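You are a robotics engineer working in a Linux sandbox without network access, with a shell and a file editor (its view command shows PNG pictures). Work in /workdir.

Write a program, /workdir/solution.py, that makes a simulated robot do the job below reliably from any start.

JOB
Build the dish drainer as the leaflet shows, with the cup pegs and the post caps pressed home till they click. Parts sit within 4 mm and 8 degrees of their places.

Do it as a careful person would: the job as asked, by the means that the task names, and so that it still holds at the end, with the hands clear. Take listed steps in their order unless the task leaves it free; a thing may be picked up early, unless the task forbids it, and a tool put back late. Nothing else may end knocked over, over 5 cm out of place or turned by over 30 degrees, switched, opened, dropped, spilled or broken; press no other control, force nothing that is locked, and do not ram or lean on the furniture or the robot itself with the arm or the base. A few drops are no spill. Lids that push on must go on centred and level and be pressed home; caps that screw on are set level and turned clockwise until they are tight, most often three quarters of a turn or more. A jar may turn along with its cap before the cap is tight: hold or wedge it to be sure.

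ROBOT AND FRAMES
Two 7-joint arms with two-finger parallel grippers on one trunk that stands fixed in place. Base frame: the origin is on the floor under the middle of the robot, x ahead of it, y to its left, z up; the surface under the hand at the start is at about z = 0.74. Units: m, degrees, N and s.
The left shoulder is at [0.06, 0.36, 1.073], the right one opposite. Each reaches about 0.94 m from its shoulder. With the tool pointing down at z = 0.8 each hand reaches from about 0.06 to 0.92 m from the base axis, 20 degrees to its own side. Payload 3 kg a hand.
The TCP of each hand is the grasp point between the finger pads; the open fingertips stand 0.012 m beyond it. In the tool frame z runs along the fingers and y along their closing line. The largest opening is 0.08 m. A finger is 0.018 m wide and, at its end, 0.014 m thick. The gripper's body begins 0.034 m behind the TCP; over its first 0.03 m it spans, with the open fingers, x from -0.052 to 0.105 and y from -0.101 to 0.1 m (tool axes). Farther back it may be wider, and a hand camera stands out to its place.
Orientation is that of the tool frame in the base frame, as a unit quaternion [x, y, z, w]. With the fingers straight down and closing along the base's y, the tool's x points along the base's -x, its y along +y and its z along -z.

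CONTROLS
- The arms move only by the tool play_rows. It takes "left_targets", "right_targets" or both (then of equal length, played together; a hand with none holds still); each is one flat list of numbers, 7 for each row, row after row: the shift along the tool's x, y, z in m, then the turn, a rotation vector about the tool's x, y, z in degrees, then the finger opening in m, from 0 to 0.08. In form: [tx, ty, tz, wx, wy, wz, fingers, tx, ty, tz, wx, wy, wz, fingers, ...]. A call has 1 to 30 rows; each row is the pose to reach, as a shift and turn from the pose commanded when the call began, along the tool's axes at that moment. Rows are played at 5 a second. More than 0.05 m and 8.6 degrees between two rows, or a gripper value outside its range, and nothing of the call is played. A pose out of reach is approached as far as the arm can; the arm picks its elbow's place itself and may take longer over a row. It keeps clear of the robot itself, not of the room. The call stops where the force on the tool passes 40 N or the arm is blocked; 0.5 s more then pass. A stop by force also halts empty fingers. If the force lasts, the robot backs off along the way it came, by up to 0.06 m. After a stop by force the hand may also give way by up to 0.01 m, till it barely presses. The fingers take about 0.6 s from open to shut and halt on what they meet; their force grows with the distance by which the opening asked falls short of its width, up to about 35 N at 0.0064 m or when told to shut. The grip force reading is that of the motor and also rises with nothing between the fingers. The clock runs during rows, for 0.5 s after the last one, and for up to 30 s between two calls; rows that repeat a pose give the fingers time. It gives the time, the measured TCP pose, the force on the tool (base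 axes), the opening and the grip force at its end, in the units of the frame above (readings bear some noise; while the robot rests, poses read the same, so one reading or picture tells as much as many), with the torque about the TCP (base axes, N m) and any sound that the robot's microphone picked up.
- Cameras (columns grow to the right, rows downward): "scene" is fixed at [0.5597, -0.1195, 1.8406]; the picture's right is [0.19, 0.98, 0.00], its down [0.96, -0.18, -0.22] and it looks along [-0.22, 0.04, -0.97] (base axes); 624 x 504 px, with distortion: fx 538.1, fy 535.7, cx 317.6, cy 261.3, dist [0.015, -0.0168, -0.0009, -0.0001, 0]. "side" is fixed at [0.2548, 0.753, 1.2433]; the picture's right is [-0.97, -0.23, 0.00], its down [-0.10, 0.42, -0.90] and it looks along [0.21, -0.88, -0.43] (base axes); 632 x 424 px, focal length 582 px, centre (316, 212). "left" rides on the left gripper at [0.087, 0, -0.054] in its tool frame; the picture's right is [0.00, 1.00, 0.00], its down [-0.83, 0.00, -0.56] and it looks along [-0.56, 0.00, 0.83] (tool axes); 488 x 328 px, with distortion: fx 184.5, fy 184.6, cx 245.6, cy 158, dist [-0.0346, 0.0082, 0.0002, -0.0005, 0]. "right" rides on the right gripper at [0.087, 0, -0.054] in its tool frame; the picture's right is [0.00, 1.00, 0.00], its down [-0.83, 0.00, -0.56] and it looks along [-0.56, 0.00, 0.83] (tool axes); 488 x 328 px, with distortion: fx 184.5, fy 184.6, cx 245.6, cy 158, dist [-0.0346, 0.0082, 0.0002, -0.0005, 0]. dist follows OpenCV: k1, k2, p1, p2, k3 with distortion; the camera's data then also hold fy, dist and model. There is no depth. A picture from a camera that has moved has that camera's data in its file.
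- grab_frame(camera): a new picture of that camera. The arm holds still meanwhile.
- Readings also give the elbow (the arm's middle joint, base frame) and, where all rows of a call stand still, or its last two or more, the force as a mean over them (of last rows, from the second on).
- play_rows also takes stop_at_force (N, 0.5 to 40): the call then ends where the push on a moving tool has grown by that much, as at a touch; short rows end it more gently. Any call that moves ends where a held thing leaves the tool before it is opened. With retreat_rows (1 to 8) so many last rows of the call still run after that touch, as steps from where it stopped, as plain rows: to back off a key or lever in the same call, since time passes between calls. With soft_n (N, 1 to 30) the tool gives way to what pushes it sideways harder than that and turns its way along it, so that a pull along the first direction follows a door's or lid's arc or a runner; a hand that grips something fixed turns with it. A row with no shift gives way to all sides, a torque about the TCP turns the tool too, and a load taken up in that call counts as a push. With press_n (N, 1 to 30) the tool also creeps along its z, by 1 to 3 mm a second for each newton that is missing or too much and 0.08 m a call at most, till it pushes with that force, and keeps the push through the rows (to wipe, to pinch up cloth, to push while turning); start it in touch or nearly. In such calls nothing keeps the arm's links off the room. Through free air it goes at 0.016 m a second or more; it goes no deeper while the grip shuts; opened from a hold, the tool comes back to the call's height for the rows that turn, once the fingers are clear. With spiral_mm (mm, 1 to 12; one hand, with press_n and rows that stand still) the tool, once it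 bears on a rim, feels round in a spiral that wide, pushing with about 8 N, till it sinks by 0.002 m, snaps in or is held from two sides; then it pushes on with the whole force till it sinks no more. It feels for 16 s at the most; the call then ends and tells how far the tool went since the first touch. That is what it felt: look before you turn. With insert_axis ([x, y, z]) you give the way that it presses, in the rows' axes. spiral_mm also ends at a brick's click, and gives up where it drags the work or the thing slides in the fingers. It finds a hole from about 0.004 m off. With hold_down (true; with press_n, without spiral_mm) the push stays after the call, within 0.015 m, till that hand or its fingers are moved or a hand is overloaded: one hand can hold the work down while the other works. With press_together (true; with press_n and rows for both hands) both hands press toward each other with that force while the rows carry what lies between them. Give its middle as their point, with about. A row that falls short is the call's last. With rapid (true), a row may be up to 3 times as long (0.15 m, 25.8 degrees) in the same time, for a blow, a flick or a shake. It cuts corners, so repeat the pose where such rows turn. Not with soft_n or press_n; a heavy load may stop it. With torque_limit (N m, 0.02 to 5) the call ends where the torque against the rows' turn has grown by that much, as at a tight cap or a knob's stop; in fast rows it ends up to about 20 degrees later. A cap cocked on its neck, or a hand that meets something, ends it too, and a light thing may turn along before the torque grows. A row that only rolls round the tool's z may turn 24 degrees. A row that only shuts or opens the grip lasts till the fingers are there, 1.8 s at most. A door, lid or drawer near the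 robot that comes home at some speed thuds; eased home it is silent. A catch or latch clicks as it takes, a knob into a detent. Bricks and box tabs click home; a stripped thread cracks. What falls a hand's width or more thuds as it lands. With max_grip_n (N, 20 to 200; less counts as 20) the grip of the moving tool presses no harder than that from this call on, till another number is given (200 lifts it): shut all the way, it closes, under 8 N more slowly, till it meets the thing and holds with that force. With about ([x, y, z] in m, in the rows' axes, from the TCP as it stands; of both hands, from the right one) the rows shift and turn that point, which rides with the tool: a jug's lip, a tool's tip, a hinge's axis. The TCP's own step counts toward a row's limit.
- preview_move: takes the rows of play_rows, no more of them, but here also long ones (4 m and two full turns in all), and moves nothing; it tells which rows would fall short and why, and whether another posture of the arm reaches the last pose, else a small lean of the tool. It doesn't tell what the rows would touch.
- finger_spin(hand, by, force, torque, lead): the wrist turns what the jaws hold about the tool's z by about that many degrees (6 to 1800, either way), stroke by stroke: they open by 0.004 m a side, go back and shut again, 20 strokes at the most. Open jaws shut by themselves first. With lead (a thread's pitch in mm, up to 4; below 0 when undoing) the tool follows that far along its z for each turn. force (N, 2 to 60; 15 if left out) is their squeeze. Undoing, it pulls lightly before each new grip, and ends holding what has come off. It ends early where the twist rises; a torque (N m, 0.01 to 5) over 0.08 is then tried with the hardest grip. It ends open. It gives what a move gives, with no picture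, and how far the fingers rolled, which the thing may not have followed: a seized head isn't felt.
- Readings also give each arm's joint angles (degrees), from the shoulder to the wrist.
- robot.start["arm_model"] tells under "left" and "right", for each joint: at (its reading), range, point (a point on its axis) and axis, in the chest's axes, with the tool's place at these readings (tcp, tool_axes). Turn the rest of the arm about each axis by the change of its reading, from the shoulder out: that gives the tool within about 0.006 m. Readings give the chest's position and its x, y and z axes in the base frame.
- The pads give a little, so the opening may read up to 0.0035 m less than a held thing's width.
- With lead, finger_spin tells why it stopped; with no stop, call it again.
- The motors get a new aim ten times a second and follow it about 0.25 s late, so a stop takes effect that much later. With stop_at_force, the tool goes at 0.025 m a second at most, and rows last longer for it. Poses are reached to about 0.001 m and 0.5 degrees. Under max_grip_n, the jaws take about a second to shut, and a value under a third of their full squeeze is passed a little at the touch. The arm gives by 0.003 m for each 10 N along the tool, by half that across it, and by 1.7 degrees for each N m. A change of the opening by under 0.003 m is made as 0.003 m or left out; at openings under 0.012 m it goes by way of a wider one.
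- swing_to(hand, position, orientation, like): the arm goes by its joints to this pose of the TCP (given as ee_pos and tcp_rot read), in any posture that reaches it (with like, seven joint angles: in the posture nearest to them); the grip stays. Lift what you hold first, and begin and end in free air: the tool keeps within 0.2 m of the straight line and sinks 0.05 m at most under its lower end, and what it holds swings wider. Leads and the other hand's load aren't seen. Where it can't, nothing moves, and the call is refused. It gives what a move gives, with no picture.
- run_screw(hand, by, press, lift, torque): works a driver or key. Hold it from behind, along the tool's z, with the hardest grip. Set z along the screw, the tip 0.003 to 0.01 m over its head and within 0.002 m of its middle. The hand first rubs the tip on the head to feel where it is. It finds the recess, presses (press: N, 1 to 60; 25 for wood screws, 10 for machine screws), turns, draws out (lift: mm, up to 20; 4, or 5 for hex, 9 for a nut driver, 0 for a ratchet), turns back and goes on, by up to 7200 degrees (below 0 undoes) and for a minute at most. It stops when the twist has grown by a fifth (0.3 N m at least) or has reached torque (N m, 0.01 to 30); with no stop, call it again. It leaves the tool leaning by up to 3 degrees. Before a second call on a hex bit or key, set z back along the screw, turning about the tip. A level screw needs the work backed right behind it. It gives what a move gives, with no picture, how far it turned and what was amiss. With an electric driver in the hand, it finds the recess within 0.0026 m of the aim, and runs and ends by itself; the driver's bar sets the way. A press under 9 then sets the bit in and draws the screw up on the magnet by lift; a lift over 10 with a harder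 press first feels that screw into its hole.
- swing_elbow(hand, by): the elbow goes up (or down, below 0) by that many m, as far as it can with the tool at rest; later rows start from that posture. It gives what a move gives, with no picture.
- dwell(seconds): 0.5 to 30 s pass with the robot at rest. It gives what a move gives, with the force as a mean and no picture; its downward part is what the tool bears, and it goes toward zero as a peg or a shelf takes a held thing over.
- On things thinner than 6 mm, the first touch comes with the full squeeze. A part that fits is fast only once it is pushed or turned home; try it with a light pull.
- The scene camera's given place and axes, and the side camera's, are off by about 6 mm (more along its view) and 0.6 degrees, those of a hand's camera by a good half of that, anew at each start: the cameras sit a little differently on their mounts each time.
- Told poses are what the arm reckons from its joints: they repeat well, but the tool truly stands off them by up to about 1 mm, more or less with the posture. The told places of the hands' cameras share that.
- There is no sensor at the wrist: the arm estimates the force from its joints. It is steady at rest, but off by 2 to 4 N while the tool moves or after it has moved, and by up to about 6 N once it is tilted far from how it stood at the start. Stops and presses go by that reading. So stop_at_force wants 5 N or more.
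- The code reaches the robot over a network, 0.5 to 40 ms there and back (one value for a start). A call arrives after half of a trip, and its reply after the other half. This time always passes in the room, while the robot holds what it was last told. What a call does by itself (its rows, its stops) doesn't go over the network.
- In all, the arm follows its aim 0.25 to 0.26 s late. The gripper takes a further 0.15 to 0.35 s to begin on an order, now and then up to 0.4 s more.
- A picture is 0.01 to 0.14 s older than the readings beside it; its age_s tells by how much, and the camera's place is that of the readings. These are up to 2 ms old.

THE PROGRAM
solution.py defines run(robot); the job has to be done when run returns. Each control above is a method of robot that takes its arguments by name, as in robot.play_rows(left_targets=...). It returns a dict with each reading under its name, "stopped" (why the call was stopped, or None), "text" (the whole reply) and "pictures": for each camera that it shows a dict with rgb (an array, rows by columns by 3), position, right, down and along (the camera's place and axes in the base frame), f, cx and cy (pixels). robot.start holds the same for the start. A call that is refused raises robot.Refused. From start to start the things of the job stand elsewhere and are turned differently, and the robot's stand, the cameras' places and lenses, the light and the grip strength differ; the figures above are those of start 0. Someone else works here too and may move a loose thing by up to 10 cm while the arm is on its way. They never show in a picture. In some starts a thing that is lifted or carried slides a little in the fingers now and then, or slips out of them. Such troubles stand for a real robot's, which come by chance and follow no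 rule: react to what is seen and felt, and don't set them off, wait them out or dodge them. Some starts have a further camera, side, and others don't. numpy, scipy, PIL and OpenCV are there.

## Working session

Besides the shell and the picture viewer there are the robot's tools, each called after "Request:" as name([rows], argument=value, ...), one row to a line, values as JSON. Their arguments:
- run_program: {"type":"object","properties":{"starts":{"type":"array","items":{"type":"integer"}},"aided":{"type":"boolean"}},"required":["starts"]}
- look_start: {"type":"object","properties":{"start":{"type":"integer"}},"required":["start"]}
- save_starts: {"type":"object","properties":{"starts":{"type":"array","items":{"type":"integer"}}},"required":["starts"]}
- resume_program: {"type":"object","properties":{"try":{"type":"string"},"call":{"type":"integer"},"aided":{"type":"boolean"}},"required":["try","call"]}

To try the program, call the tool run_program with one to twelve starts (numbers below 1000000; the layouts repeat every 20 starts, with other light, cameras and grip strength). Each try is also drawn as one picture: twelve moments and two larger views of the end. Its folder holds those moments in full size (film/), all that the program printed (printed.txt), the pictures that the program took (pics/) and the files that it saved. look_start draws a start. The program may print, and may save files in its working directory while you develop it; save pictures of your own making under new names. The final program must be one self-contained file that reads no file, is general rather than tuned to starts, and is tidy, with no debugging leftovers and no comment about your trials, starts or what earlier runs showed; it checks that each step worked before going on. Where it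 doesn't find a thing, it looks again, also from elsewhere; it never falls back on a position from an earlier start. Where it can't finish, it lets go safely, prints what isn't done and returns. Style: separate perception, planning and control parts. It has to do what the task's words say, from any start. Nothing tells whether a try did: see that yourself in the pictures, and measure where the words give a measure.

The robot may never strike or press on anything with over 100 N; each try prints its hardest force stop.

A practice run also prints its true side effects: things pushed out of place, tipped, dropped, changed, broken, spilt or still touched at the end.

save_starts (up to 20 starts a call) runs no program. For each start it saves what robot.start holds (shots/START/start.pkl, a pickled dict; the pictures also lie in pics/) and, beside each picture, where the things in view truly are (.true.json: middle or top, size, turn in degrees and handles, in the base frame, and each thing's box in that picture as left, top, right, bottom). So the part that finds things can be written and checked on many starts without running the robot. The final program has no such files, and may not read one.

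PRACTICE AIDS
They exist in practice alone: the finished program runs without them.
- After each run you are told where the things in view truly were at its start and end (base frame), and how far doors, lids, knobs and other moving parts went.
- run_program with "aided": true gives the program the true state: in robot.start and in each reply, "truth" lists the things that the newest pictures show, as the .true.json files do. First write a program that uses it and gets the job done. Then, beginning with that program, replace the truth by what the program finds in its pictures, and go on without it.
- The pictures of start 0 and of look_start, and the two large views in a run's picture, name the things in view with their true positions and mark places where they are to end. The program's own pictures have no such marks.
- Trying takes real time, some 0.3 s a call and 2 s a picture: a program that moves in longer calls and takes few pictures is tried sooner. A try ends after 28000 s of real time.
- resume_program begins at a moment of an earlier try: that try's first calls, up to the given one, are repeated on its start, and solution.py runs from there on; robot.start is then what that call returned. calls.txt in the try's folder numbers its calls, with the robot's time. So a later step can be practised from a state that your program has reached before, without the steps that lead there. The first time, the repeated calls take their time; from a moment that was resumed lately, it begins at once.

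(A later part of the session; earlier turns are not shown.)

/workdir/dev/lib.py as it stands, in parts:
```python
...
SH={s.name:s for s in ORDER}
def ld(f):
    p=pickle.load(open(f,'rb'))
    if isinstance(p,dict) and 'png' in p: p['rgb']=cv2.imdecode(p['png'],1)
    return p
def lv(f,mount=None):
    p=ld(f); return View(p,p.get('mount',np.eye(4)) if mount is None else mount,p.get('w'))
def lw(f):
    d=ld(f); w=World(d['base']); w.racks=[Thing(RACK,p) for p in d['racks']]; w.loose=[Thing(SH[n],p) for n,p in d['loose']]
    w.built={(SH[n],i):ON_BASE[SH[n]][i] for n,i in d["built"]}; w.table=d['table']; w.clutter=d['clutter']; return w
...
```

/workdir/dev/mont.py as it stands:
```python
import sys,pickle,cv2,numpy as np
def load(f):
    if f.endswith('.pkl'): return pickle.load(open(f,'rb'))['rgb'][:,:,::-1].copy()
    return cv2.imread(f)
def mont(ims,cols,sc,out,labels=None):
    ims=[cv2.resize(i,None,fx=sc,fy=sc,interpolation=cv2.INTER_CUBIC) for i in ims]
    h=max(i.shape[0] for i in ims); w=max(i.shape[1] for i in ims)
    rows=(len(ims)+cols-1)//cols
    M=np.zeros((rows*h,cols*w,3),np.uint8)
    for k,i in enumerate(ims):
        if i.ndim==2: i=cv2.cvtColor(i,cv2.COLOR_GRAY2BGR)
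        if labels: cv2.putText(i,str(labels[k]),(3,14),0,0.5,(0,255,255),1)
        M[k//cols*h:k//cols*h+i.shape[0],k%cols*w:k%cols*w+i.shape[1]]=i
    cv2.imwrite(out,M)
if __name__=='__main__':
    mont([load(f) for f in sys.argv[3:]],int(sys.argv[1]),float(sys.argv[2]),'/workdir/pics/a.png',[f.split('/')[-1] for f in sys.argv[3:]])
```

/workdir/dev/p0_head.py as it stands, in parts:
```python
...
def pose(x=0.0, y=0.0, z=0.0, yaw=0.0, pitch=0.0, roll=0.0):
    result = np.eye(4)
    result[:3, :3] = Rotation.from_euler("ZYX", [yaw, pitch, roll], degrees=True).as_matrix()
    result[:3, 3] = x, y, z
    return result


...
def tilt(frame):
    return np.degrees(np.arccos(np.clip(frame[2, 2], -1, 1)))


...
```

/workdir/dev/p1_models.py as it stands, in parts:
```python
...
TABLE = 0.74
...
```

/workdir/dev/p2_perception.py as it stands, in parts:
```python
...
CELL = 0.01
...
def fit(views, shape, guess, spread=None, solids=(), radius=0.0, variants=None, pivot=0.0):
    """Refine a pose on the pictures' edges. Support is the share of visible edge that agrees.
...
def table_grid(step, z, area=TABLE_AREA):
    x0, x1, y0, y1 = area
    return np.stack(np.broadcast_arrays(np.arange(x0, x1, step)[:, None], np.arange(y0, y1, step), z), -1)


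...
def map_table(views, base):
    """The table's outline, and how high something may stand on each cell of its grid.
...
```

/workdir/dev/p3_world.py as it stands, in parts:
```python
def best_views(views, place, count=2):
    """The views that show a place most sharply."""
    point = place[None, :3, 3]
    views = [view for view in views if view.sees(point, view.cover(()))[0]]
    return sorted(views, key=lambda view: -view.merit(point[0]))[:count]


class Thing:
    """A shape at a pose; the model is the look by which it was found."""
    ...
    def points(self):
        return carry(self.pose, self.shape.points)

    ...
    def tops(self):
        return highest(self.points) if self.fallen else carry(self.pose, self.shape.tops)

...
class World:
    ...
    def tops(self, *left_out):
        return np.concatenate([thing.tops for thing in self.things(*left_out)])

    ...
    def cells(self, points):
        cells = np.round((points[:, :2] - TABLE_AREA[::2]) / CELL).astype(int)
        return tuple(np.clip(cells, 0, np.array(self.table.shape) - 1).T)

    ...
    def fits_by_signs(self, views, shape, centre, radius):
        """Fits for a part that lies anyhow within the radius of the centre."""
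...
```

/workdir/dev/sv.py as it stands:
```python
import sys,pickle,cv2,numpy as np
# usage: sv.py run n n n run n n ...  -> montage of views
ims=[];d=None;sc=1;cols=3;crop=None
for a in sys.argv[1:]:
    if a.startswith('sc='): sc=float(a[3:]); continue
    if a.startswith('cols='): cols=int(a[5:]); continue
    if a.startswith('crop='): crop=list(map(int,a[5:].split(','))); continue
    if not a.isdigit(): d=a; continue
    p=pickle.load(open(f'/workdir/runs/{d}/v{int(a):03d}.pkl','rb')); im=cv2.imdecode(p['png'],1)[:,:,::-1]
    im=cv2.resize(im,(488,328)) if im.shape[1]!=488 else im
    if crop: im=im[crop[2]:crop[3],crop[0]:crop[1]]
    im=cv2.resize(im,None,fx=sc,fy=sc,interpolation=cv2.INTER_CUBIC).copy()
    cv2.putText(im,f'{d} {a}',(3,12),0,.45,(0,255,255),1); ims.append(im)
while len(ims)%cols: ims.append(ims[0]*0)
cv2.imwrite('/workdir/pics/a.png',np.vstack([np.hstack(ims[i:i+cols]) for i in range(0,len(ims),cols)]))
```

```bash
cd /workdir; sed -n 261,500p dev/p6*.py
```

```text
            note(' touch', round(short * 1e3, 1))  # DEBUG
            arm.move(arm.tool @ pose(z=-0.0007 if short < 0.0025 else -0.03), step=0.005)
            if short >= 0.0025:
                self.bar(arm, goal)
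        if not arm.grip(grasp.width):
            arm.move(goal @ pose(z=-0.03), step=0.005)
            self.barred.append((arm.side, goal))
            self.lose(part)
        self.world.loose.remove(part)
        arm.load = Thing(part.shape, inverse(arm.tool) @ part.pose)
        arm.look()  # DEBUG
        if not arm.move(shifted(arm.aim, z=0.05), step=0.005, stop_at_force=12):
            arm.move(goal, step=0.005, stop_at_force=7)
            arm.release(grasp.opening)
            self.barred.append((arm.side, goal))
            raise Missed(part.shape, part.middle)

    def check_hold(self, arm, view):
        """The held part's pose in the tool frame, as it is now."""
        shape, held = arm.load.shape, arm.load.pose
        handling = HANDLING[shape]
        debug_hold(view, shape, held, 'hold')  # DEBUG
        if shape is POST and arm.width < handling.width - 0.005:
            found = fit_held(view, shape, held, 0.015, 0.036)
        elif handling.swing or handling.slide:
            found = fit_held(view, shape, held, -0.003, handling.slide)
        else:
            return held
        note('   hold', round(arm.width, 4), difference(held @ pose(z=handling.height), found.pose @ pose(z=handling.height)) * [1e3, 1e3, 1e3, 1, 1, 1], round(found.support, 2))  # DEBUG
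        return found.pose if found.support > 0.45 else held

    # -- putting

    def line_up(self, arm, plan, index):
        """Bring the held part to just over its place; gives the tool's pose that would seat it."""
        shape, world = plan.part.shape, self.world
        entry, held, views = HANDLING[shape].entry, arm.load.pose, []

        def goal(rise):
            return shifted(world.slot(shape, index) @ pose(yaw=plan.put.turn) @ inverse(held), z=rise)

        if not self.travel(arm, at_height(goal(0), max(goal(0.08)[2, 3], TABLE + 0.23))):
            self.bar(arm, goal(0))
        for radius in (0.008, 0):
            views.insert(0, arm.look())
            held = self.check_hold(arm, views[0])
            if shape is not RAIL and not self.track_base(views, radius, Thing(shape, arm.tool @ held).solids):
                self.refind_base(arm)
                return None
            arm.creep(goal(entry + 0.02) if radius else at_height(goal(0), arm.aim[2, 3]))
        return goal(0)

    def seat(self, arm, plan, index, feel):
        """Try once to bring the held part home."""
        shape = plan.part.shape
        handling, clicks = HANDLING[shape], arm.clicks
        seated = self.line_up(arm, plan, index)
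        if seated is None:
            return False
        home = seated[2, 3]
        arm.push(home - 0.012, 10 if handling.margin else 20)
        if feel and arm.tool[2, 3] > home + handling.entry / 2:
            arm.feel_round()
            arm.push(home - 0.012, 10 if handling.margin else 20)
        note(' seated', round((arm.tool[2, 3] - home) * 1e3, 1), arm.clicks - clicks, (arm.tool[:2, 3] - seated[:2, 3]) * 1e3)  # DEBUG
        if handling.margin is None:
            if arm.clicks == clicks and arm.tool[2, 3] < home + handling.entry / 2:
                arm.push(home - 0.02, 33)
            return arm.clicks > clicks
        view = arm.look()
        error = difference(self.world.slot(shape, index) @ pose(yaw=plan.put.turn),
                           view.tool @ self.check_hold(arm, view))
        note(' error', error * [1e3, 1e3, 1e3, 1, 1, 1])  # DEBUG
        return error[2] < handling.margin and np.linalg.norm(error[:2]) < 0.005

    def put(self, arm, plan, index):
        shape = plan.part.shape
        for attempt in range(4):
            if self.seat(arm, plan, index, attempt > 0):
                arm.release(plan.put.opening)
                arm.lift(shape.height - HANDLING[shape].height + 0.04)
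                self.inspect(arm, shape, index)
                return
            arm.lift(0.04, step=0.01)
        raise Trouble(f"a {shape.name} does not go home")

    def inspect(self, arm, shape, index):
        """Measure how the fitted part sits, against the base in the same pictures."""
        world, solids = self.world, self.world.solids()
        views = [arm.look()]
        arm.lift(0.09)
        views.append(arm.look())
        if shape is not RAIL:
            self.track_base(views, 0)
        slot = world.slot(shape, index)
        model = shape.sunk(0.019) if shape in IN_RACK else shape
        found = fit(views, model, slot, SEATED, solids, 0.002, leanings(shape), 0.01)
        error = difference(slot @ pose(z=shape.height / 2), found.pose @ pose(z=shape.height / 2))
        note(' check', found, error * [1e3, 1e3, 1e3, 1, 1, 1])  # DEBUG
        world.built[shape, index] = inverse(world.base) @ (found.pose if found.support > 0.45 and shape is POST else slot)

    def set_down(self, arm, goal, opening):
        """Lower the load to the table, let go and rise clear of it."""
        height = arm.load.shape.height
        self.travel(arm, self.over_all(arm, shifted(goal, z=0.1)))
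        arm.look()  # DEBUG
        arm.creep(shifted(goal, z=0.02))
        arm.push(goal[2, 3] - 0.002, 6)
        arm.release(opening)
        arm.look()  # DEBUG
        arm.lift(height + 0.03, step=0.015)

    def lay_down(self, arm):
        """Let go of the load at a free place, where it is to be looked for again."""
        load = arm.load
        goal = plan_laying_down(self.world, arm.side, load, arm.width)
        if goal is None:
            raise Trouble(f"there is no room to lay a {load.shape.name} down")
        note('LAY', load.shape.name, goal, tool_angles(arm.side, goal), round(tilt(goal @ load.pose)))  # DEBUG
        self.set_down(arm, goal, arm.width + 0.016)
        self.missed.append((load.shape, carry(goal, load.middle)))

    # -- the steps

    def set_aside(self, plan, place):
        note('ASIDE', plan.part.shape.name, 0, plan.side, plan.part.pose, place, plan.take, plan.put)  # DEBUG
        arm = self.take_over(plan.side)
        self.take(arm, plan)
        self.set_down(arm, place @ pose(yaw=plan.put.turn) @ inverse(arm.load.pose), plan.put.opening)
        self.world.loose.append(Thing(plan.part.shape, place))

    def check_base(self, arm):
        x, y = self.world.base[:2, 3]
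        if not self.track_base([self.view_from(arm, x - 0.05, y + dy, 0.27) for dy in (-0.06, 0.06)], 0.008):
            self.refind_base(arm)

    def install(self, plan, index):
        note('INSTALL', plan.part.shape.name, index, plan.side, round(plan.cost, 1), plan.part.pose, 'lean', round(tool_angles('left', plan.grip)[1]), plan.take, plan.put)  # DEBUG
        arm = self.take_over(plan.side)
        if plan.part.shape is RAIL:
            self.check_base(arm)
        self.take(arm, plan)
        self.put(arm, plan, index)

    def hand_over(self, giver, index):
        """Hold the load upright for the other hand, which takes it from above and fits it."""
        world, shape, taker = self.world, giver.load.shape, self.arms[OTHER[giver.side]]
        if not self.travel(giver, self.over_all(giver, offer(giver.side, inverse(giver.load.pose)))):
            raise Trouble(f"a {shape.name} could not be handed over")
        world.hands = [Thing(hand_shape(giver.width, 0.008), giver.tool)]
        part = Thing(shape, giver.tool @ giver.load.pose)
        plan = plan_move(world, [part], world.slot(shape, index), self.barred, [taker.side])
        if plan is None:
            raise Trouble(f"a {shape.name} could not be handed over")
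        note('INSTALL', shape.name, index, plan.side, round(plan.cost, 1), plan.part.pose, 'lean', round(tool_angles('left', plan.grip)[1]), plan.take, plan.put)  # DEBUG
        if shape is RAIL:
            self.check_base(taker)
        self.take(taker, plan, giver)
        world.hands = []
        giver.move(self.parking(giver))
        self.put(taker, plan, index)

    def rescue(self, grasp, index):
        note('RESCUE', grasp.part.shape.name, index, grasp.side, round(grasp.cost, 1), grasp.handed, grasp.grip[:3, 3] * 1e3, tool_angles(grasp.side, grasp.part.pose @ grasp.grip), grasp.opening)  # DEBUG
        arm = self.take_over(grasp.side)
        self.pick_up(arm, grasp)
        if grasp.handed:
            self.hand_over(arm, index)
        else:
            self.lay_down(arm)

    def step(self, shape):
        """Do the next thing toward fitting a part of this shape."""
        world = self.world
        if self.missed:
            return self.hunt(*self.missed.pop())
        if not world.parts(shape):
            self.hunt(shape, world.base[:3, 3])
        move = plan_clearing(world)
        if move:
            return self.set_aside(*move)
        index = world.open_slots(shape)[0]
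        target, standing = world.slot(shape, index), [part for part in world.parts(shape) if not part.fallen]
        for part in world.parts(shape):
            grasp = part.fallen and plan_rescue(world, part, target, self.barred)
            if grasp:
                return self.rescue(grasp, index)
        plan = standing and plan_move(world, standing, target, self.barred)
        if plan:
            return self.install(plan, index)
        for part in standing if shape not in IN_RACK else ():
            move = plan_relay(world, part, target)
            if move:
                return self.set_aside(*move)
        for part in standing:
            grasp = plan_rescue(world, part, target, self.barred)
            if grasp:
                return self.rescue(grasp, index)
        raise Trouble(f"no {shape.name} can be reached" if world.parts(shape) else f"no {shape.name} was found")

    def withdraw(self):
        """Bring both hands clear, and empty."""
        for arm in sorted(self.arms.values(), key=lambda arm: (arm.load is not None, tilt(arm.aim @ DOWN))):
            try:
                if arm.load:
                    self.world.hands = []
                    self.lay_down(arm)
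                self.park(arm)
            except Missed as missed:
                self.missed.append((missed.shape, missed.point))
        if self.world:
            self.world.hands = []

    def build(self):
        self.survey()
        for shape in ORDER:
            for _ in range(len(ON_BASE[shape]) + 16):
                if not self.world.open_slots(shape):
                    break
                try:
                    self.step(shape)
                except Trouble as trouble:
                    note('TROUBLE', trouble)  # DEBUG
                    if isinstance(trouble, Missed):
                        self.missed.append((trouble.shape, trouble.point))
                    self.withdraw()
            if self.world.open_slots(shape):
                raise Trouble(f"{len(self.world.open_slots(shape))} {shape.name}(s) could not be fitted")


def run(robot):
    job = Job(robot)
    try:
        job.build()
    except Trouble as trouble:
        print("Not done:", trouble)
    job.withdraw()
```

```bash
cd /workdir/dev; cat lib.py; cat t16.py; cat brief.py; ls ../runs; ls ../runs/017*/ | head -30
```

```text
import pickle,glob,sys,time
exec(''.join(open(f).read() for f in sorted(glob.glob('/workdir/dev/p[0-9]_*.py'))))
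_OFFLINE=True
from mont import mont
np.set_printoptions(precision=4,suppress=True,linewidth=200)
SH={s.name:s for s in ORDER}
def ld(f):
    p=pickle.load(open(f,'rb'))
    if isinstance(p,dict) and 'png' in p: p['rgb']=cv2.imdecode(p['png'],1)
    return p
def lv(f,mount=None):
    p=ld(f); return View(p,p.get('mount',np.eye(4)) if mount is None else mount,p.get('w'))
def lw(f):
    d=ld(f); w=World(d['base']); w.racks=[Thing(RACK,p) for p in d['racks']]; w.loose=[Thing(SH[n],p) for n,p in d['loose']]
    w.built={(SH[n],i):ON_BASE[SH[n]][i] for n,i in d["built"]}; w.table=d['table']; w.clutter=d['clutter']; return w
def draw(view,items,sc=2,solids=(),crop=None):
    im=cv2.resize(np.clip(view.rgb,0,255).astype(np.uint8)[:,:,::-1],None,fx=sc,fy=sc,interpolation=cv2.INTER_CUBIC)
    cov=view.cover(solids)
    for sh,pl in items:
        e,px,n=view.visible_edges(sh,pl,cov)
        if len(px)==0: continue
        off,cl=trace(view,px,n,e.cue,1.25)
        for p,o,c in zip(px,off,cl):
            q=(p+.5)*sc-.5
            cv2.circle(im,(int(round(q[0]*8)),int(round(q[1]*8))),8 if sc>2 else 4,(0,255,0) if c and abs(o)<.8 else (0,0,255),-1,cv2.LINE_AA,3)
    if crop: im=im[crop[2]*sc:crop[3]*sc,crop[0]*sc:crop[1]*sc]
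    return im
def xy(T): return '(%.4f %.4f %.4f %.1f)'%(*T[:3,3],heading(T))
from lib import *
import lib, os
HEIGHTS=np.r_[spaced(0.005,0.04,0.004),spaced(0.047,0.14,0.008)]
sets=[]
for d in ('013_start1','013_start14','015_start15','015_start16'):
    for l in open(f'/workdir/runs/{d}/log.txt'):
        t=l.split()
        if t[1]=='DATA': sets.append((d,SH[t[2]+' '+t[3]],int(t[4]),float(t[5]),float(t[6])))
ims=[]
if __name__=='__main__':
  for k,(d,sh,n,x,y) in enumerate(sets):
    if sys.argv[1:] and sh.name.split()[1] not in sys.argv[1:] and str(k) not in sys.argv[1:]: continue
    w=lw(f'/workdir/runs/{d}/d{n:03d}.pkl'); views=[lv(f'/workdir/runs/{d}/v{i:03d}.pkl') for i in range(n+1,n+6)]
    old=[lv(f'/workdir/runs/{d}/v{i:03d}.pkl',ld(f'/workdir/runs/{d}/v{8 if i<9 else 15:03d}.pkl')['mount']) for i in range(2,16)]
    truth=[t for i in range(n+1,n+6) for t in ld(f'/workdir/runs/{d}/v{i:03d}.pkl')['truth'] if t['name']==sh.name]
    solids=[s for s in w.solids() if s[:,2].max()>TABLE+0.035]+[carry(p.pose,s) for p in w.loose for s in p.shape.solids if p.shape in (CAP,) or p.shape is sh]
    t0=time.time(); fits=[]
    for sign in SIGNS[sh]:
        ct=cKDTree(w.clutter[:,:2]); marks=[m for m in spot(views,sign.mark,HEIGHTS,80,(x-.25,x+.25,y-.28,y+.28),solids+[carry(p.pose,s) for p in w.parts(RAIL) for s in RAIL.solids]) if ct.query(m[:2,3])[0]>0.01 and w.on_table(m[None,:3,3])[0]][:8]; t1=time.time()
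        for m in marks:
            near=best_views(views,m,4)
            if len(near)>1: f=follow_sign(near,sign,m,solids); fits.append((f,sign.model,fit(best_views(old,m,4),sign.model,f.pose,np.array([.001]*3+[1]*3)).support))
    print(k,d,n,sh.name,'t %.0f %.0f'%(t1-t0,time.time()-t0),' '.join('%.2f/%.2f'%(f.support,o) for f,_,o in fits))
    fits.sort(key=lambda f:-f[0].support+.5*f[2]); pickle.dump([f.pose for f,_,_ in fits],open(f'/workdir/dev/f{k}.pkl','wb'))
    for f,model,o in fits[:2]:
        c=carry(f.pose,[0,0,sh.height/2]); t=min(truth,key=lambda t:np.linalg.norm(c-t['centre']),default=None)
        print('     ',np.round(c,3),'tilt %.0f'%tilt(f.pose),'%.2f/%.2f,%d'%(f.support,o,f.count),t and (np.round((c-t['centre'])*1e3).astype(int).tolist(),t['tilt']),end='')
        v=best_views(views,pose(*c),1)
        if not v: continue
        px=v[0].project(c[None])[0].astype(int); x0,y0=np.clip(px-60,0,(368,208))
        im=draw(v[0],[(model,f.pose)],2,solids,(x0,x0+120,y0,y0+120)).copy(); cv2.putText(im,f'{k} {f.support:.2f}',(3,12),0,.45,(0,255,255),1)
        cv2.circle(im,tuple(((v[0].project(f.pose[None,:3,3])[0]-(x0,y0))*2).astype(int).tolist()),3,(255,0,255),-1); ims.append(im)
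    print()
  while len(ims)%6: ims.append(ims[0]*0)
  cv2.imwrite('/workdir/pics/%s.png'%os.environ.get('O','a'),np.vstack([np.hstack(ims[i:i+6]) for i in range(0,len(ims),6)]))
import sys,re,glob
def vec(l,k=0): return [float(x) for x in re.findall(r'\[([^\[\]]*)\]',l)[k].split()]
args=[a for a in sys.argv[1:] if a!='all']
for d in [x for a in args for x in sorted(glob.glob('/workdir/runs/'+a+'*'))]:
    print('==',d.split('/')[-1], open(d+'/printed.txt').read().strip()[-300:] if glob.glob(d+'/printed.txt') else '')
    out=[['',False]]
    def add(s,bad=False): out[-1][0]+=' '+s; out[-1][1]|=bad
    for l in open(d+'/log.txt'):
        t=l.split()
        if t[1] in('INSTALL','ASIDE'): out.append(['%s %s %s%s %s'%(t[0],t[1][0],t[3],t[4] if t[1][0]=='I' else '',t[5][0]+(' c'+t[6] if t[1][0]=='I' else '')),t[1][0]=='A' or float(t[6])>6])
        elif t[1]=='hold':
            v=vec(l)
            big=max(abs(v[0]),abs(v[1]))>1.2 or abs(v[2])>2.5 or max(map(abs,v[3:]))>1.5 or float(t[-1])<.45
            if big: add('<%s w%s %s |%s>'%(t[0],t[2],' '.join('%.1f'%x for x in v),t[-1]),True)
        elif t[1]=='seated': add('s%s,%s'%(t[2],t[3]),abs(float(t[2]))>2.6 or out[-1][0].count(' s')>1)
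        elif t[1] in('high','low','base'):
            s=min(map(float,re.findall(r'\|([\d.]+),',l)))
            if s<.62: add('%s:%s%.2f'%(t[0],t[1],s),True)
        elif t[1]=='TROUBLE' or t[1].isupper(): add(l.strip()[:110],True)
        elif t[1]=='short': add('short',True)
        elif t[1]=='!' and not re.search(r"\[(heard: snap)?\] (stopped in row \d+ \(\w+ hand\): F)? ?\(",l): add('!'+l[:3]+l[10:130].strip(),True)
        elif t[1]=='check':
            v=vec(l); s=float(l.split('|')[1].split(',')[0])
            if s<.6 or max(map(abs,v[:3]))>2: add('%s:check%.2f %s'%(t[0],s,v),True)
    print('\n'.join(s for s,b in out if b or 'all' in sys.argv))
002_start1
003_start0
004_start0
005_start0
006_start0
006_start1
006_start2
006_start3
006_start4
006_start5
006_start6
006_start7
006_start8
006_start9
007_start0
008_start1
008_start2
008_start3
008_start4
008_start5
008_start6
009_start3
009_start4
009_start5
009_start6
010_start0
011_start0
011_start2
012_start10
012_start11
012_start12
012_start3
012_start4
012_start5
012_start6
012_start7
012_start8
012_start9
013_start1
013_start13
013_start14
013_start15
014_start15
015_start15
015_start16
015_start17
016_start0
017_start10
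017_start3
017_start6
018_start6
019_start10
020_start6
021_start10
../runs/017_start10/:
calls.txt
d065.pkl
d092.pkl
d105.pkl
d118.pkl
d123.pkl
d141.pkl
d151.pkl
d161.pkl
d171.pkl
d191.pkl
d201.pkl
d218.pkl
film
film.png
h022.pkl
h028.pkl
h033.pkl
h034.pkl
h035.pkl
h036.pkl
h041.pkl
h042.pkl
h043.pkl
h044.pkl
h049.pkl
h050.pkl
h051.pkl
h052.pkl
```

```bash
cd /workdir; grep -H -E "TROUBLE|SLIP" runs/01[1-7]*/*/log.txt runs/01[1-7]*/log.txt 2>/dev/null | cut -c1-150 | head -60
```

```text
runs/011_start2/log.txt:090 TROUBLE Lost 
runs/012_start10/log.txt:055 TROUBLE Dropped a part slipped out of the fingers
runs/012_start10/log.txt:057 TROUBLE Lost 
runs/012_start10/log.txt:058 TROUBLE Trouble no plate hoop was found
runs/012_start10/log.txt:058 TROUBLE Trouble no plate hoop was found
runs/012_start10/log.txt:058 TROUBLE Trouble no plate hoop was found
runs/012_start10/log.txt:058 TROUBLE Trouble no plate hoop was found
runs/012_start10/log.txt:058 TROUBLE Trouble no plate hoop was found
runs/012_start11/log.txt:152 TROUBLE Lost 
runs/012_start3/log.txt:019 TROUBLE Dropped a part slipped out of the fingers
runs/012_start3/log.txt:112 TROUBLE Dropped a part slipped out of the fingers
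runs/012_start3/log.txt:113 TROUBLE Lost 
runs/012_start3/log.txt:129 TROUBLE Trouble no corner post was found
runs/012_start3/log.txt:129 TROUBLE Trouble no corner post was found
runs/012_start3/log.txt:129 TROUBLE Trouble no corner post was found
runs/012_start3/log.txt:129 TROUBLE Trouble no corner post was found
runs/012_start4/log.txt:077 TROUBLE Lost 
runs/012_start5/log.txt:152 TROUBLE Lost 
runs/012_start6/log.txt:023 TROUBLE Dropped a part slipped out of the fingers
runs/012_start6/log.txt:081 TROUBLE Dropped a part slipped out of the fingers
runs/012_start6/log.txt:083 TROUBLE Lost 
runs/012_start6/log.txt:084 TROUBLE Trouble no cup peg was found
runs/012_start6/log.txt:084 TROUBLE Trouble no cup peg was found
runs/012_start6/log.txt:084 TROUBLE Trouble no cup peg was found
runs/012_start6/log.txt:084 TROUBLE Trouble no cup peg was found
runs/012_start8/log.txt:140 TROUBLE Dropped a part slipped out of the fingers
runs/012_start8/log.txt:176 TROUBLE Dropped a part slipped out of the fingers
runs/012_start8/log.txt:177 TROUBLE Lost 
runs/012_start8/log.txt:184 TROUBLE Trouble no post cap can be reached
runs/012_start8/log.txt:184 TROUBLE Trouble no post cap can be reached
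runs/012_start8/log.txt:184 TROUBLE Trouble no post cap can be reached
runs/012_start8/log.txt:184 TROUBLE Trouble no post cap can be reached
runs/012_start9/log.txt:082 TROUBLE Lost 
runs/013_start1/log.txt:035 TROUBLE Dropped test
runs/013_start1/log.txt:051 TROUBLE Dropped test
runs/013_start1/log.txt:073 TROUBLE Dropped test
runs/013_start1/log.txt:081 TROUBLE Dropped test
runs/013_start1/log.txt:098 TROUBLE Dropped test
runs/013_start1/log.txt:106 TROUBLE Dropped test
runs/013_start1/log.txt:114 TROUBLE Dropped test
runs/013_start1/log.txt:122 TROUBLE Dropped test
runs/013_start1/log.txt:131 TROUBLE Dropped test
runs/013_start13/log.txt:064 TROUBLE Dropped a part slipped out of the fingers
runs/013_start13/log.txt:083 TROUBLE Dropped a part slipped out of the fingers
runs/013_start13/log.txt:096 TROUBLE Dropped test
runs/013_start13/log.txt:104 TROUBLE Dropped a part slipped out of the fingers
runs/013_start13/log.txt:126 TROUBLE Trouble the hand did not get to its place
runs/013_start14/log.txt:031 TROUBLE Dropped test
runs/013_start14/log.txt:039 TROUBLE Dropped test
runs/013_start14/log.txt:048 TROUBLE Dropped test
runs/013_start14/log.txt:078 TROUBLE Dropped test
runs/013_start14/log.txt:086 TROUBLE Dropped test
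runs/013_start14/log.txt:108 TROUBLE Dropped test
runs/013_start14/log.txt:116 TROUBLE Dropped test
runs/013_start14/log.txt:124 TROUBLE Dropped test
runs/013_start14/log.txt:132 TROUBLE Dropped test
runs/013_start14/log.txt:138 TROUBLE Lost 
runs/013_start14/log.txt:138 TROUBLE Trouble no corner post was found
runs/013_start14/log.txt:138 TROUBLE Trouble no corner post was found
runs/013_start14/log.txt:138 TROUBLE Trouble no corner post was found
```

```bash
cd /workdir; for r in 011_start2:090 012_start11:152 012_start4:077 012_start5:152 012_start9:082; do d=${r%:*}; n=${r#*:}; echo == $d; grep -B4 -A3 "^$n TROUBLE" runs/$d/log.txt | cut -c1-170; done; grep -E "HUNT|FOUND|stray|RESCUE|SLIP|TROUBLE" runs/017_start10/log.txt | cut -c1-130 | head -70
```

```text
== 011_start2
088  check (0.5440 -0.2796 0.7496 4.6)|0.94,326 [0.53 -0.33 -0.21 -0.07 0.09 -0.24]
088 INSTALL cutlery pot 1 right 0.4 (0.6471 -0.4667 0.7400 -0.0) lean 0 [0.2 t15 o68] [0.2 t345 o68]
089  high (0.6471 -0.4666 0.7394 15.0)|0.88,164 [0 0]
090  low (0.6458 -0.4681 0.7394 15.0)|0.12,164 (0.6472 -0.4665 0.7393 15.0)|0.48,327 [0 0]
090 TROUBLE Lost 
097 cutlery pot (0.6704 -0.5590 0.7400 0.0)|0.88,274
097 INSTALL cutlery pot 1 right 0.2 (0.6704 -0.5590 0.7400 0.0) lean 0 [0.1 t0 o68] [0.2 t345 o68]
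098  high (0.6706 -0.5589 0.7398 0.0)|0.87,164 [-0 0]
== 012_start11
150  check (0.4553 -0.2003 0.8550 1.1)|0.99,243 [0.39 -0.55 0.02 -0.09 0.31 -0.11]
150 INSTALL post cap 0 right 0.8 (0.3308 0.1637 0.7400 -0.0) lean 0 [0.0 t20 o37] [0.8 t285 o37]
151  high (0.3313 0.1630 0.7404 20.0)|0.97,69 [-0 0]
152  low (0.3344 0.1624 0.7404 20.0)|0.01,69 (0.3312 0.1630 0.7407 20.0)|0.49,138 [-0 0]
152 TROUBLE Lost 
159 post cap (0.4202 0.0283 0.7400 0.0)|0.99,138
159 post cap (0.3260 0.0804 0.7400 -0.0)|0.99,138
159 post cap (0.4534 0.1924 0.7400 -0.0)|0.96,138
== 012_start4
075  check (0.4751 -0.2441 0.7521 -0.7)|0.67,157 [0.54 -0.1 0.7 0.76 1.26 0.01]
075 INSTALL cutlery pot 0 right 1.3 (0.3548 -0.4041 0.7400 -0.0) lean 10 [0.0 t0 o68] [0.3 t30 o68]
076  high (0.3553 -0.4039 0.7398 -0.0)|0.94,162 [-0 0]
077  low (0.3577 -0.4030 0.7398 -0.0)|0.20,162 (0.3553 -0.4039 0.7398 -0.0)|0.53,324 [-0 0]
077 TROUBLE Lost 
084 cutlery pot (0.3216 -0.4985 0.7400 0.0)|0.93,331
084 cutlery pot (0.3775 -0.3472 0.7400 0.0)|0.89,330
084 INSTALL cutlery pot 0 right 0.5 (0.3775 -0.3472 0.7400 0.0) lean 0 [0.3 t0 o68] [0.1 t15 o68]
== 012_start5
150  check (0.4132 -0.1585 0.8554 0.7)|0.99,247 [0.11 -0.21 0.02 -0.06 -0.78 -0.09]
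150 INSTALL post cap 0 right 0.8 (0.3901 0.2559 0.7400 0.0) lean 0 [0.0 t20 o37] [0.8 t75 o37]
151  high (0.3908 0.2557 0.7408 20.0)|1.00,69 [-0 0]
152  low (0.3917 0.2557 0.7408 20.0)|0.20,69 (0.3904 0.2555 0.7422 20.0)|0.61,138 [-0 0]
152 TROUBLE Lost 
159 post cap (0.4346 0.3070 0.7400 0.0)|0.99,141
159 post cap (0.3980 0.1442 0.7400 -0.0)|0.96,138
159 post cap (0.6568 0.1758 0.7400 -0.0)|0.93,138
== 012_start9
080  check (0.4853 -0.3077 0.7507 -1.5)|0.77,155 [0.4 0.81 0.68 -0.09 1.32 0.04]
080 INSTALL cutlery pot 0 right 0.2 (0.4536 -0.5232 0.7400 0.0) lean 0 [0.1 t345 o68] [0.2 t15 o68]
081  high (0.4543 -0.5234 0.7388 -15.0)|0.89,164 [0 0]
082  low (0.4533 -0.5255 0.7388 -15.0)|0.18,164 (0.4544 -0.5234 0.7386 -15.0)|0.51,327 [0 0]
082 TROUBLE Lost 
089 cutlery pot (0.4238 -0.5661 0.7400 -0.0)|0.93,326
089 cutlery pot (0.3491 -0.4849 0.7400 0.0)|0.92,329
089 INSTALL cutlery pot 0 right 0.2 (0.4238 -0.5661 0.7400 -0.0) lean 0 [0.1 t345 o68] [0.2 t15 o68]
065 SLIP cup peg (0.5634 -0.1653 0.9688 169.2)
065 TROUBLE a cup peg has gone astray
065 HUNT cup peg [0.56 -0.17 0.97]
070    stray cup peg [0.5 -0.2 0.76] 93 0.82 467 True True
070    stray cup peg [0.5 -0.2 0.76] 87 0.69 467 False True
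070    stray cup peg [0.52 0.08 0.79] 2 0.83 69 False True
070    stray cup peg [0.51 0.13 0.79] 2 0.87 60 False True
070    stray cup peg [0.51 0.17 0.79] 2 0.91 35 False False
075    stray cup peg [0.5 -0.2 0.76] 91 0.86 468 True True
075    stray cup peg [0.5 -0.2 0.76] 91 0.85 468 False True
075    stray cup peg [0.5 -0.2 0.76] 91 0.85 468 False True
075 FOUND cup peg [0.5 -0.2 0.76] 91 true [-2.47 0.22 0.78] 92
075 RESCUE cup peg 0 right 2.8 True [-9.18 0 27.5] [21.1 -13.9 -0] 0.027000000000000003
090 TROUBLE the hand did not get to its place
092 HUNT cup peg [0.38 0.15 0.78]
097    stray cup peg [0.52 0.08 0.79] 0 0.96 77 False True
097    stray cup peg [0.53 0.38 0.75] 80 0.57 455 True True
097    stray cup peg [0.52 0.13 0.79] 0 0.88 58 False True
097    stray cup peg [0.53 0.39 0.74] 95 0.51 468 False False
102    stray cup peg [0.52 0.08 0.79] 0 0.89 66 False True
102    stray cup peg [0.53 0.38 0.76] 66 0.59 457 True True
102    stray cup peg [0.54 0.38 0.73] 33 0.56 402 True False
102    stray cup peg [0.53 0.46 0.75] 86 0.56 466 True True
102    stray cup peg [0.52 0.12 0.79] 0 0.86 64 False True
102    stray cup peg [0.54 0.46 0.75] 41 0.5 424 True False
102 FOUND cup peg [0.53 0.38 0.76] 66 true [-61.2 545 -37.9] 2
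102 RESCUE cup peg 1 left 6.1 False [0 0 55] [-0.65 -6.32 0] 0.027000000000000003
105 TROUBLE a cup peg has gone astray
105 HUNT cup peg [0.53 0.38 0.76]
110    stray cup peg [0.52 0.13 0.79] 1 0.96 72 False True
110    stray cup peg [0.53 0.46 0.75] 82 0.56 465 True False
110    stray cup peg [0.52 0.38 0.75] 85 0.55 465 True True
110    stray cup peg [0.52 0.38 0.75] 84 0.54 464 False False
110    stray cup peg [0.53 0.46 0.75] 83 0.54 465 True False
110    stray cup peg [0.52 0.08 0.79] 1 0.98 53 False True
110    stray cup peg [0.51 0.64 0.75] 83 0.5 463 True False
110    stray cup peg [0.51 0.64 0.75] 83 0.5 463 True False
115    stray cup peg [0.52 0.08 0.79] 0 0.93 73 False True
115    stray cup peg [0.52 0.13 0.79] 0 0.92 72 False True
115    stray cup peg [0.53 0.45 0.76] 73 0.58 460 True True
115    stray cup peg [0.54 0.38 0.73] 35 0.56 402 True False
115    stray cup peg [0.53 0.38 0.75] 86 0.54 460 True False
115 FOUND cup peg [0.53 0.45 0.76] 73 true [-62.9 614 -38] 2
115 RESCUE cup peg 1 left 5.8 False [0 0 55] [5.17 2.34 0] 0.027000000000000003
118 TROUBLE a cup peg has gone astray
118 HUNT cup peg [0.53 0.45 0.76]
123    stray cup peg [0.53 0.38 0.75] 84 0.53 464 True False
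123    stray cup peg [0.51 0.64 0.75] 83 0.53 465 True False
123    stray cup peg [0.51 0.64 0.75] 83 0.53 465 True False
123    stray cup peg [0.53 0.38 0.75] 85 0.52 464 True False
123    stray cup peg [0.52 0.12 0.79] 1 0.96 51 False True
123    stray cup peg [0.52 0.08 0.79] 1 0.87 54 False True
123 HUNT cup peg [0.42 0.38 0.74]
128    stray cup peg [0.52 0.08 0.79] 0 0.86 73 False True
128    stray cup peg [0.52 0.13 0.79] 1 0.91 69 False True
128    stray cup peg [0.53 0.45 0.75] 93 0.6 467 True True
128    stray cup peg [0.53 0.38 0.75] 91 0.59 462 True True
128    stray cup peg [0.53 0.38 0.75] 91 0.58 462 False True
128    stray cup peg [0.53 0.64 0.76] 77 0.55 456 True True
128    stray cup peg [0.53 0.64 0.75] 94 0.55 465 False False
128    stray cup peg [0.53 0.64 0.75] 77 0.54 456 False False
128    stray cup peg [0.53 0.45 0.75] 87 0.51 469 False False
133    stray cup peg [0.52 0.12 0.79] 1 0.87 63 False True
133    stray cup peg [0.52 0.38 0.75] 84 0.54 475 True False
133    stray cup peg [0.55 0.45 0.73] 34 0.54 404 True False
133    stray cup peg [0.53 0.38 0.74] 76 0.53 462 True False
138    stray cup peg [0.52 0.08 0.79] 0 0.9 70 False True
138    stray cup peg [0.53 0.45 0.75] 85 0.59 465 True True
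138    stray cup peg [0.54 0.38 0.74] 34 0.59 403 True False
138    stray cup peg [0.52 0.12 0.79] 1 0.83 70 False True
```

```bash
cd /workdir/dev; cat > t19.py <<'E'
from lib import *
import lib, os
def hunts(d):
    for l in open(f'/workdir/runs/{d}/log.txt'):
        t=l.split()
        if t[1]=='HUNT': yield int(t[0]),SH[t[2]+' '+t[3]],np.array([float(x) for x in l.split('[')[1].strip(']\n').split()])
d=sys.argv[1]
old=[lv(f'/workdir/runs/{d}/v{i:03d}.pkl',ld(f'/workdir/runs/{d}/v{8 if i<9 else 15:03d}.pkl')['mount']) for i in range(2,16)]
w0=lw(f'/workdir/runs/{d}/world.pkl')
table,heights=map_table(old,w0.base)
grid=table_grid(CELL,TABLE)
foreign=(heights>0)&(cKDTree(w0.tops()[:,:2]).query(grid[...,:2])[0]>0.025)
cv2.imwrite(f'/workdir/pics/f_{d}.png',cv2.resize((np.dstack([foreign*255,table*90,(heights>0)*160])).astype(np.uint8)[::-1,::-1],None,fx=4,fy=4,interpolation=cv2.INTER_NEAREST))
seen=[]
for n,sh,c in hunts(d):
    if any(sh is s and np.linalg.norm(c-o)<.1 for s,o in seen): continue
    seen.append((sh,c))
    try: views=[lv(f'/workdir/runs/{d}/v{i:03d}.pkl') for i in range(n+1,n+6)]
    except FileNotFoundError: break
    w=lw(f'/workdir/runs/{d}/d{n:03d}.pkl')
    truth=[t for i in range(n+1,n+6) for t in ld(f'/workdir/runs/{d}/v{i:03d}.pkl')['truth'] if t['name']==sh.name]
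    print(d,n,sh.name,c)
    for f,model in sorted(w.fits_by_signs(views,sh,c,.24),key=lambda e:-e[0].support):
        if f.support<.5: break
        p=Thing(sh,f.pose)
        o=fit(best_views(old,pose(*p.middle),4),model,f.pose,np.array([.001]*3+[1]*3))
        print('    ',np.round(p.middle,3),'tilt %.0f  %.2f,%d old %.2f,%d foreign %.2f low %.0f true %.0f'%(tilt(f.pose),f.support,f.count,o.support,o.count,foreign[w.cells(p.points)].mean(),(p.points[:,2].min()-TABLE)*1e3,min([np.linalg.norm(p.middle-t['centre'])*1e3 for t in truth],default=999)),flush=True)
E
(python3 t19.py 017_start10 > o1.txt; python3 t19.py 017_start3 >> o1.txt) & python3 t19.py 017_start6 > o2.txt; wait; cat o1.txt o2.txt
```

```text
017_start10 65 cup peg [ 0.56 -0.17  0.97]
     [ 0.502 -0.197  0.758] tilt 93  0.82,467 old 0.01,413 foreign 0.00 low 10 true 2
     [ 0.502 -0.197  0.758] tilt 93  0.82,467 old 0.01,410 foreign 0.00 low 10 true 2
     [ 0.502 -0.197  0.758] tilt 93  0.82,467 old 0.01,413 foreign 0.00 low 9 true 2
017_start10 92 cup peg [0.38 0.15 0.78]
     [0.532 0.385 0.744] tilt 97  0.53,465 old 0.39,406 foreign 0.30 low -8 true 553
017_start10 105 cup peg [0.53 0.38 0.76]
     [0.525 0.455 0.748] tilt 82  0.58,465 old 0.50,232 foreign 0.30 low -6 true 623
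     [0.515 0.38  0.747] tilt 84  0.54,465 old 0.50,348 foreign 0.24 low -5 true 550
     [0.515 0.38  0.748] tilt 84  0.54,464 old 0.50,348 foreign 0.23 low -4 true 550
     [0.526 0.455 0.745] tilt 84  0.51,466 old 0.53,233 foreign 0.30 low -6 true 623
     [0.514 0.64  0.747] tilt 83  0.51,462 old 0.58,240 foreign 0.00 low -5 true 807
     [0.514 0.64  0.747] tilt 83  0.50,463 old 0.57,240 foreign 0.00 low -5 true 807
017_start10 123 cup peg [0.42 0.38 0.74]
     [0.53  0.451 0.747] tilt 93  0.60,467 old 0.47,291 foreign 0.27 low -2 true 618
     [0.528 0.381 0.746] tilt 91  0.59,462 old 0.48,346 foreign 0.27 low -2 true 549
     [0.528 0.381 0.746] tilt 91  0.58,462 old 0.48,346 foreign 0.27 low -2 true 549
     [0.527 0.638 0.755] tilt 77  0.55,456 old 0.39,232 foreign 0.00 low -0 true 803
     [0.527 0.642 0.746] tilt 94  0.55,465 old 0.48,291 foreign 0.00 low -3 true 808
     [0.528 0.638 0.755] tilt 77  0.54,456 old 0.39,232 foreign 0.00 low -1 true 804
     [0.529 0.453 0.746] tilt 87  0.51,469 old 0.52,234 foreign 0.24 low -5 true 620
017_start10 171 cup peg [ 0.42 -0.22  0.74]
     [0.409 0.068 0.827] tilt 78  0.85,392 old 0.07,443 foreign 0.00 low 72 true 258
     [0.408 0.051 0.831] tilt 78  0.78,392 old 0.07,458 foreign 0.00 low 75 true 242
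     [0.402 0.017 0.838] tilt 78  0.69,392 old 0.06,448 foreign 0.00 low 83 true 214
     [0.384 0.042 0.83 ] tilt 89  0.62,460 old 0.01,424 foreign 0.00 low 81 true 236
     [0.363 0.021 0.835] tilt 88  0.54,468 old 0.02,457 foreign 0.00 low 85 true 223
     [ 0.347 -0.062  0.852] tilt 88  0.53,456 old 0.00,392 foreign 0.00 low 102 true 169
     [0.384 0.029 0.833] tilt 90  0.53,460 old 0.05,420 foreign 0.00 low 85 true 225
     [ 0.372 -0.06   0.851] tilt 88  0.51,456 old 0.01,460 foreign 0.00 low 102 true 162
     [ 0.366 -0.101  0.862] tilt 105  0.50,396 old 0.04,418 foreign 0.00 low 105 true 146
017_start10 191 cup peg [ 0.42 -0.52  0.74]
017_start3 32 plate hoop [ 0.56 -0.24  0.97]
     [ 0.783 -0.356  0.745] tilt 88  0.94,566 old 0.16,644 foreign 0.00 low -0 true 1
     [ 0.721 -0.184  0.786] tilt 167  0.55,593 old 0.45,550 foreign 0.81 low -2 true 187
     [ 0.739 -0.162  0.711] tilt 33  0.55,601 old 0.45,584 foreign 0.87 low -74 true 201
     [ 0.745 -0.126  0.712] tilt 35  0.53,600 old 0.52,532 foreign 0.89 low -72 true 235
     [ 0.781 -0.361  0.743] tilt 83  0.52,483 old 0.20,650 foreign 0.00 low -11 true 7
     [ 0.73  -0.167  0.72 ] tilt 34  0.51,600 old 0.49,579 foreign 0.71 low -66 true 197
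     [ 0.749 -0.022  0.72 ] tilt 28  0.51,560 old 0.33,553 foreign 0.81 low -76 true 238
017_start3 37 plate hoop [ 0.42 -0.22  0.74]
     [ 0.672 -0.164  0.841] tilt 63  0.54,253 old 0.27,491 foreign 0.14 low 52 true 177
017_start3 42 plate hoop [ 0.42 -0.52  0.74]
     [ 0.607 -0.245  0.723] tilt 23  0.59,324 old 0.27,556 foreign 0.00 low -67 true 94
     [ 0.596 -0.225  0.743] tilt 61  0.55,415 old 0.38,566 foreign 0.00 low -25 true 92
     [ 0.569 -0.218  0.771] tilt 102  0.53,484 old 0.40,536 foreign 0.00 low 15 true 81
017_start3 47 plate hoop [0.42 0.08 0.74]
     [ 0.666 -0.139  0.858] tilt 82  0.54,287 old 0.32,561 foreign 0.01 low 91 true 198
017_start3 52 plate hoop [0.42 0.38 0.74]
     [0.541 0.5   0.717] tilt 26  0.61,611 old 0.50,555 foreign 0.08 low -74 true 443
     [0.654 0.653 0.781] tilt 53  0.56,578 old 0.60,303 foreign 0.65 low 11 true 599
     [0.544 0.568 0.712] tilt 17  0.54,591 old 0.45,493 foreign 0.11 low -80 true 510
017_start3 78 plate hoop [ 0.53 -0.08  0.74]
     [ 0.763 -0.023  0.729] tilt 44  0.57,377 old 0.41,585 foreign 0.85 low -58 true 236
     [ 0.735 -0.187  0.717] tilt 38  0.57,578 old 0.49,558 foreign 0.79 low -64 true 177
     [ 0.735 -0.188  0.72 ] tilt 43  0.55,598 old 0.47,574 foreign 0.71 low -56 true 176
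     [ 0.745 -0.157  0.716] tilt 44  0.55,572 old 0.46,544 foreign 0.83 low -62 true 204
     [ 0.727 -0.052  0.792] tilt 164  0.53,421 old 0.40,632 foreign 0.30 low 1 true 195
017_start6 110 corner post [0.34 0.14 0.77]
     [ 0.598 -0.119  0.866] tilt 105  0.69,329 old 0.17,522 foreign 0.00 low 105 true 185
     [ 0.608 -0.127  0.862] tilt 104  0.68,354 old 0.19,531 foreign 0.00 low 103 true 179
     [0.606 0.371 0.788] tilt 86  0.52,624 old 0.19,511 foreign 0.00 low 37 true 165
017_start6 115 corner post [0.42 0.08 0.74]
     [ 0.619 -0.133  0.859] tilt 105  0.67,357 old 0.17,570 foreign 0.00 low 100 true 176
     [ 0.609 -0.125  0.861] tilt 105  0.65,357 old 0.17,535 foreign 0.00 low 101 true 180
     [ 0.599 -0.148  0.829] tilt 84  0.56,676 old 0.19,595 foreign 0.00 low 76 true 151
     [0.584 0.357 0.808] tilt 79  0.56,582 old 0.20,572 foreign 0.00 low 51 true 142
     [ 0.616 -0.156  0.814] tilt 98  0.54,683 old 0.18,590 foreign 0.00 low 60 true 147
     [ 0.608 -0.164  0.82 ] tilt 92  0.53,666 old 0.23,599 foreign 0.00 low 71 true 137
     [ 0.604 -0.168  0.823] tilt 89  0.52,662 old 0.27,596 foreign 0.00 low 75 true 133
     [ 0.589 -0.154  0.837] tilt 89  0.51,661 old 0.17,607 foreign 0.00 low 88 true 144
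```

```bash
cd /workdir; sed -n '/032 HUNT/,/047 HUNT/p' runs/017_start3/log.txt | cut -c1-150 | head -40; python3 dev/sv.py sc=1 cols=3 017_start3 33 34 35 36 37
```

```text
032 HUNT plate hoop [0.56 -0.24 0.97]
037    stray plate hoop [0.57 -0.44 0.79] 0 0.94 124 False True
037    stray plate hoop [0.57 -0.3 0.79] 5 0.94 271 False True
037    stray plate hoop [0.78 -0.35 0.74] 87 0.91 564 True False
037    stray plate hoop [0.75 -0.05 0.72] 36 0.58 551 True False
037    stray plate hoop [0.74 -0.13 0.72] 37 0.57 599 True False
037    stray plate hoop [0.72 -0.18 0.79] 168 0.51 594 True False
037 HUNT plate hoop [0.42 -0.22 0.74]
042    stray plate hoop [0.56 -0.3 0.79] 6 0.91 278 False True
042    stray plate hoop [0.57 -0.44 0.79] 1 0.86 115 False True
042    stray plate hoop [0.67 -0.16 0.84] 63 0.54 253 True False
042 HUNT plate hoop [0.42 -0.52 0.74]
047    stray plate hoop [0.56 -0.3 0.79] 5 0.85 221 False True
047    stray plate hoop [0.57 -0.44 0.79] 0 0.85 139 False True
047    stray plate hoop [0.61 -0.25 0.72] 23 0.59 324 True False
047    stray plate hoop [0.6 -0.23 0.74] 61 0.55 415 True False
047    stray plate hoop [0.57 -0.22 0.77] 102 0.53 484 True False
047 HUNT plate hoop [0.42 0.08 0.74]
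```

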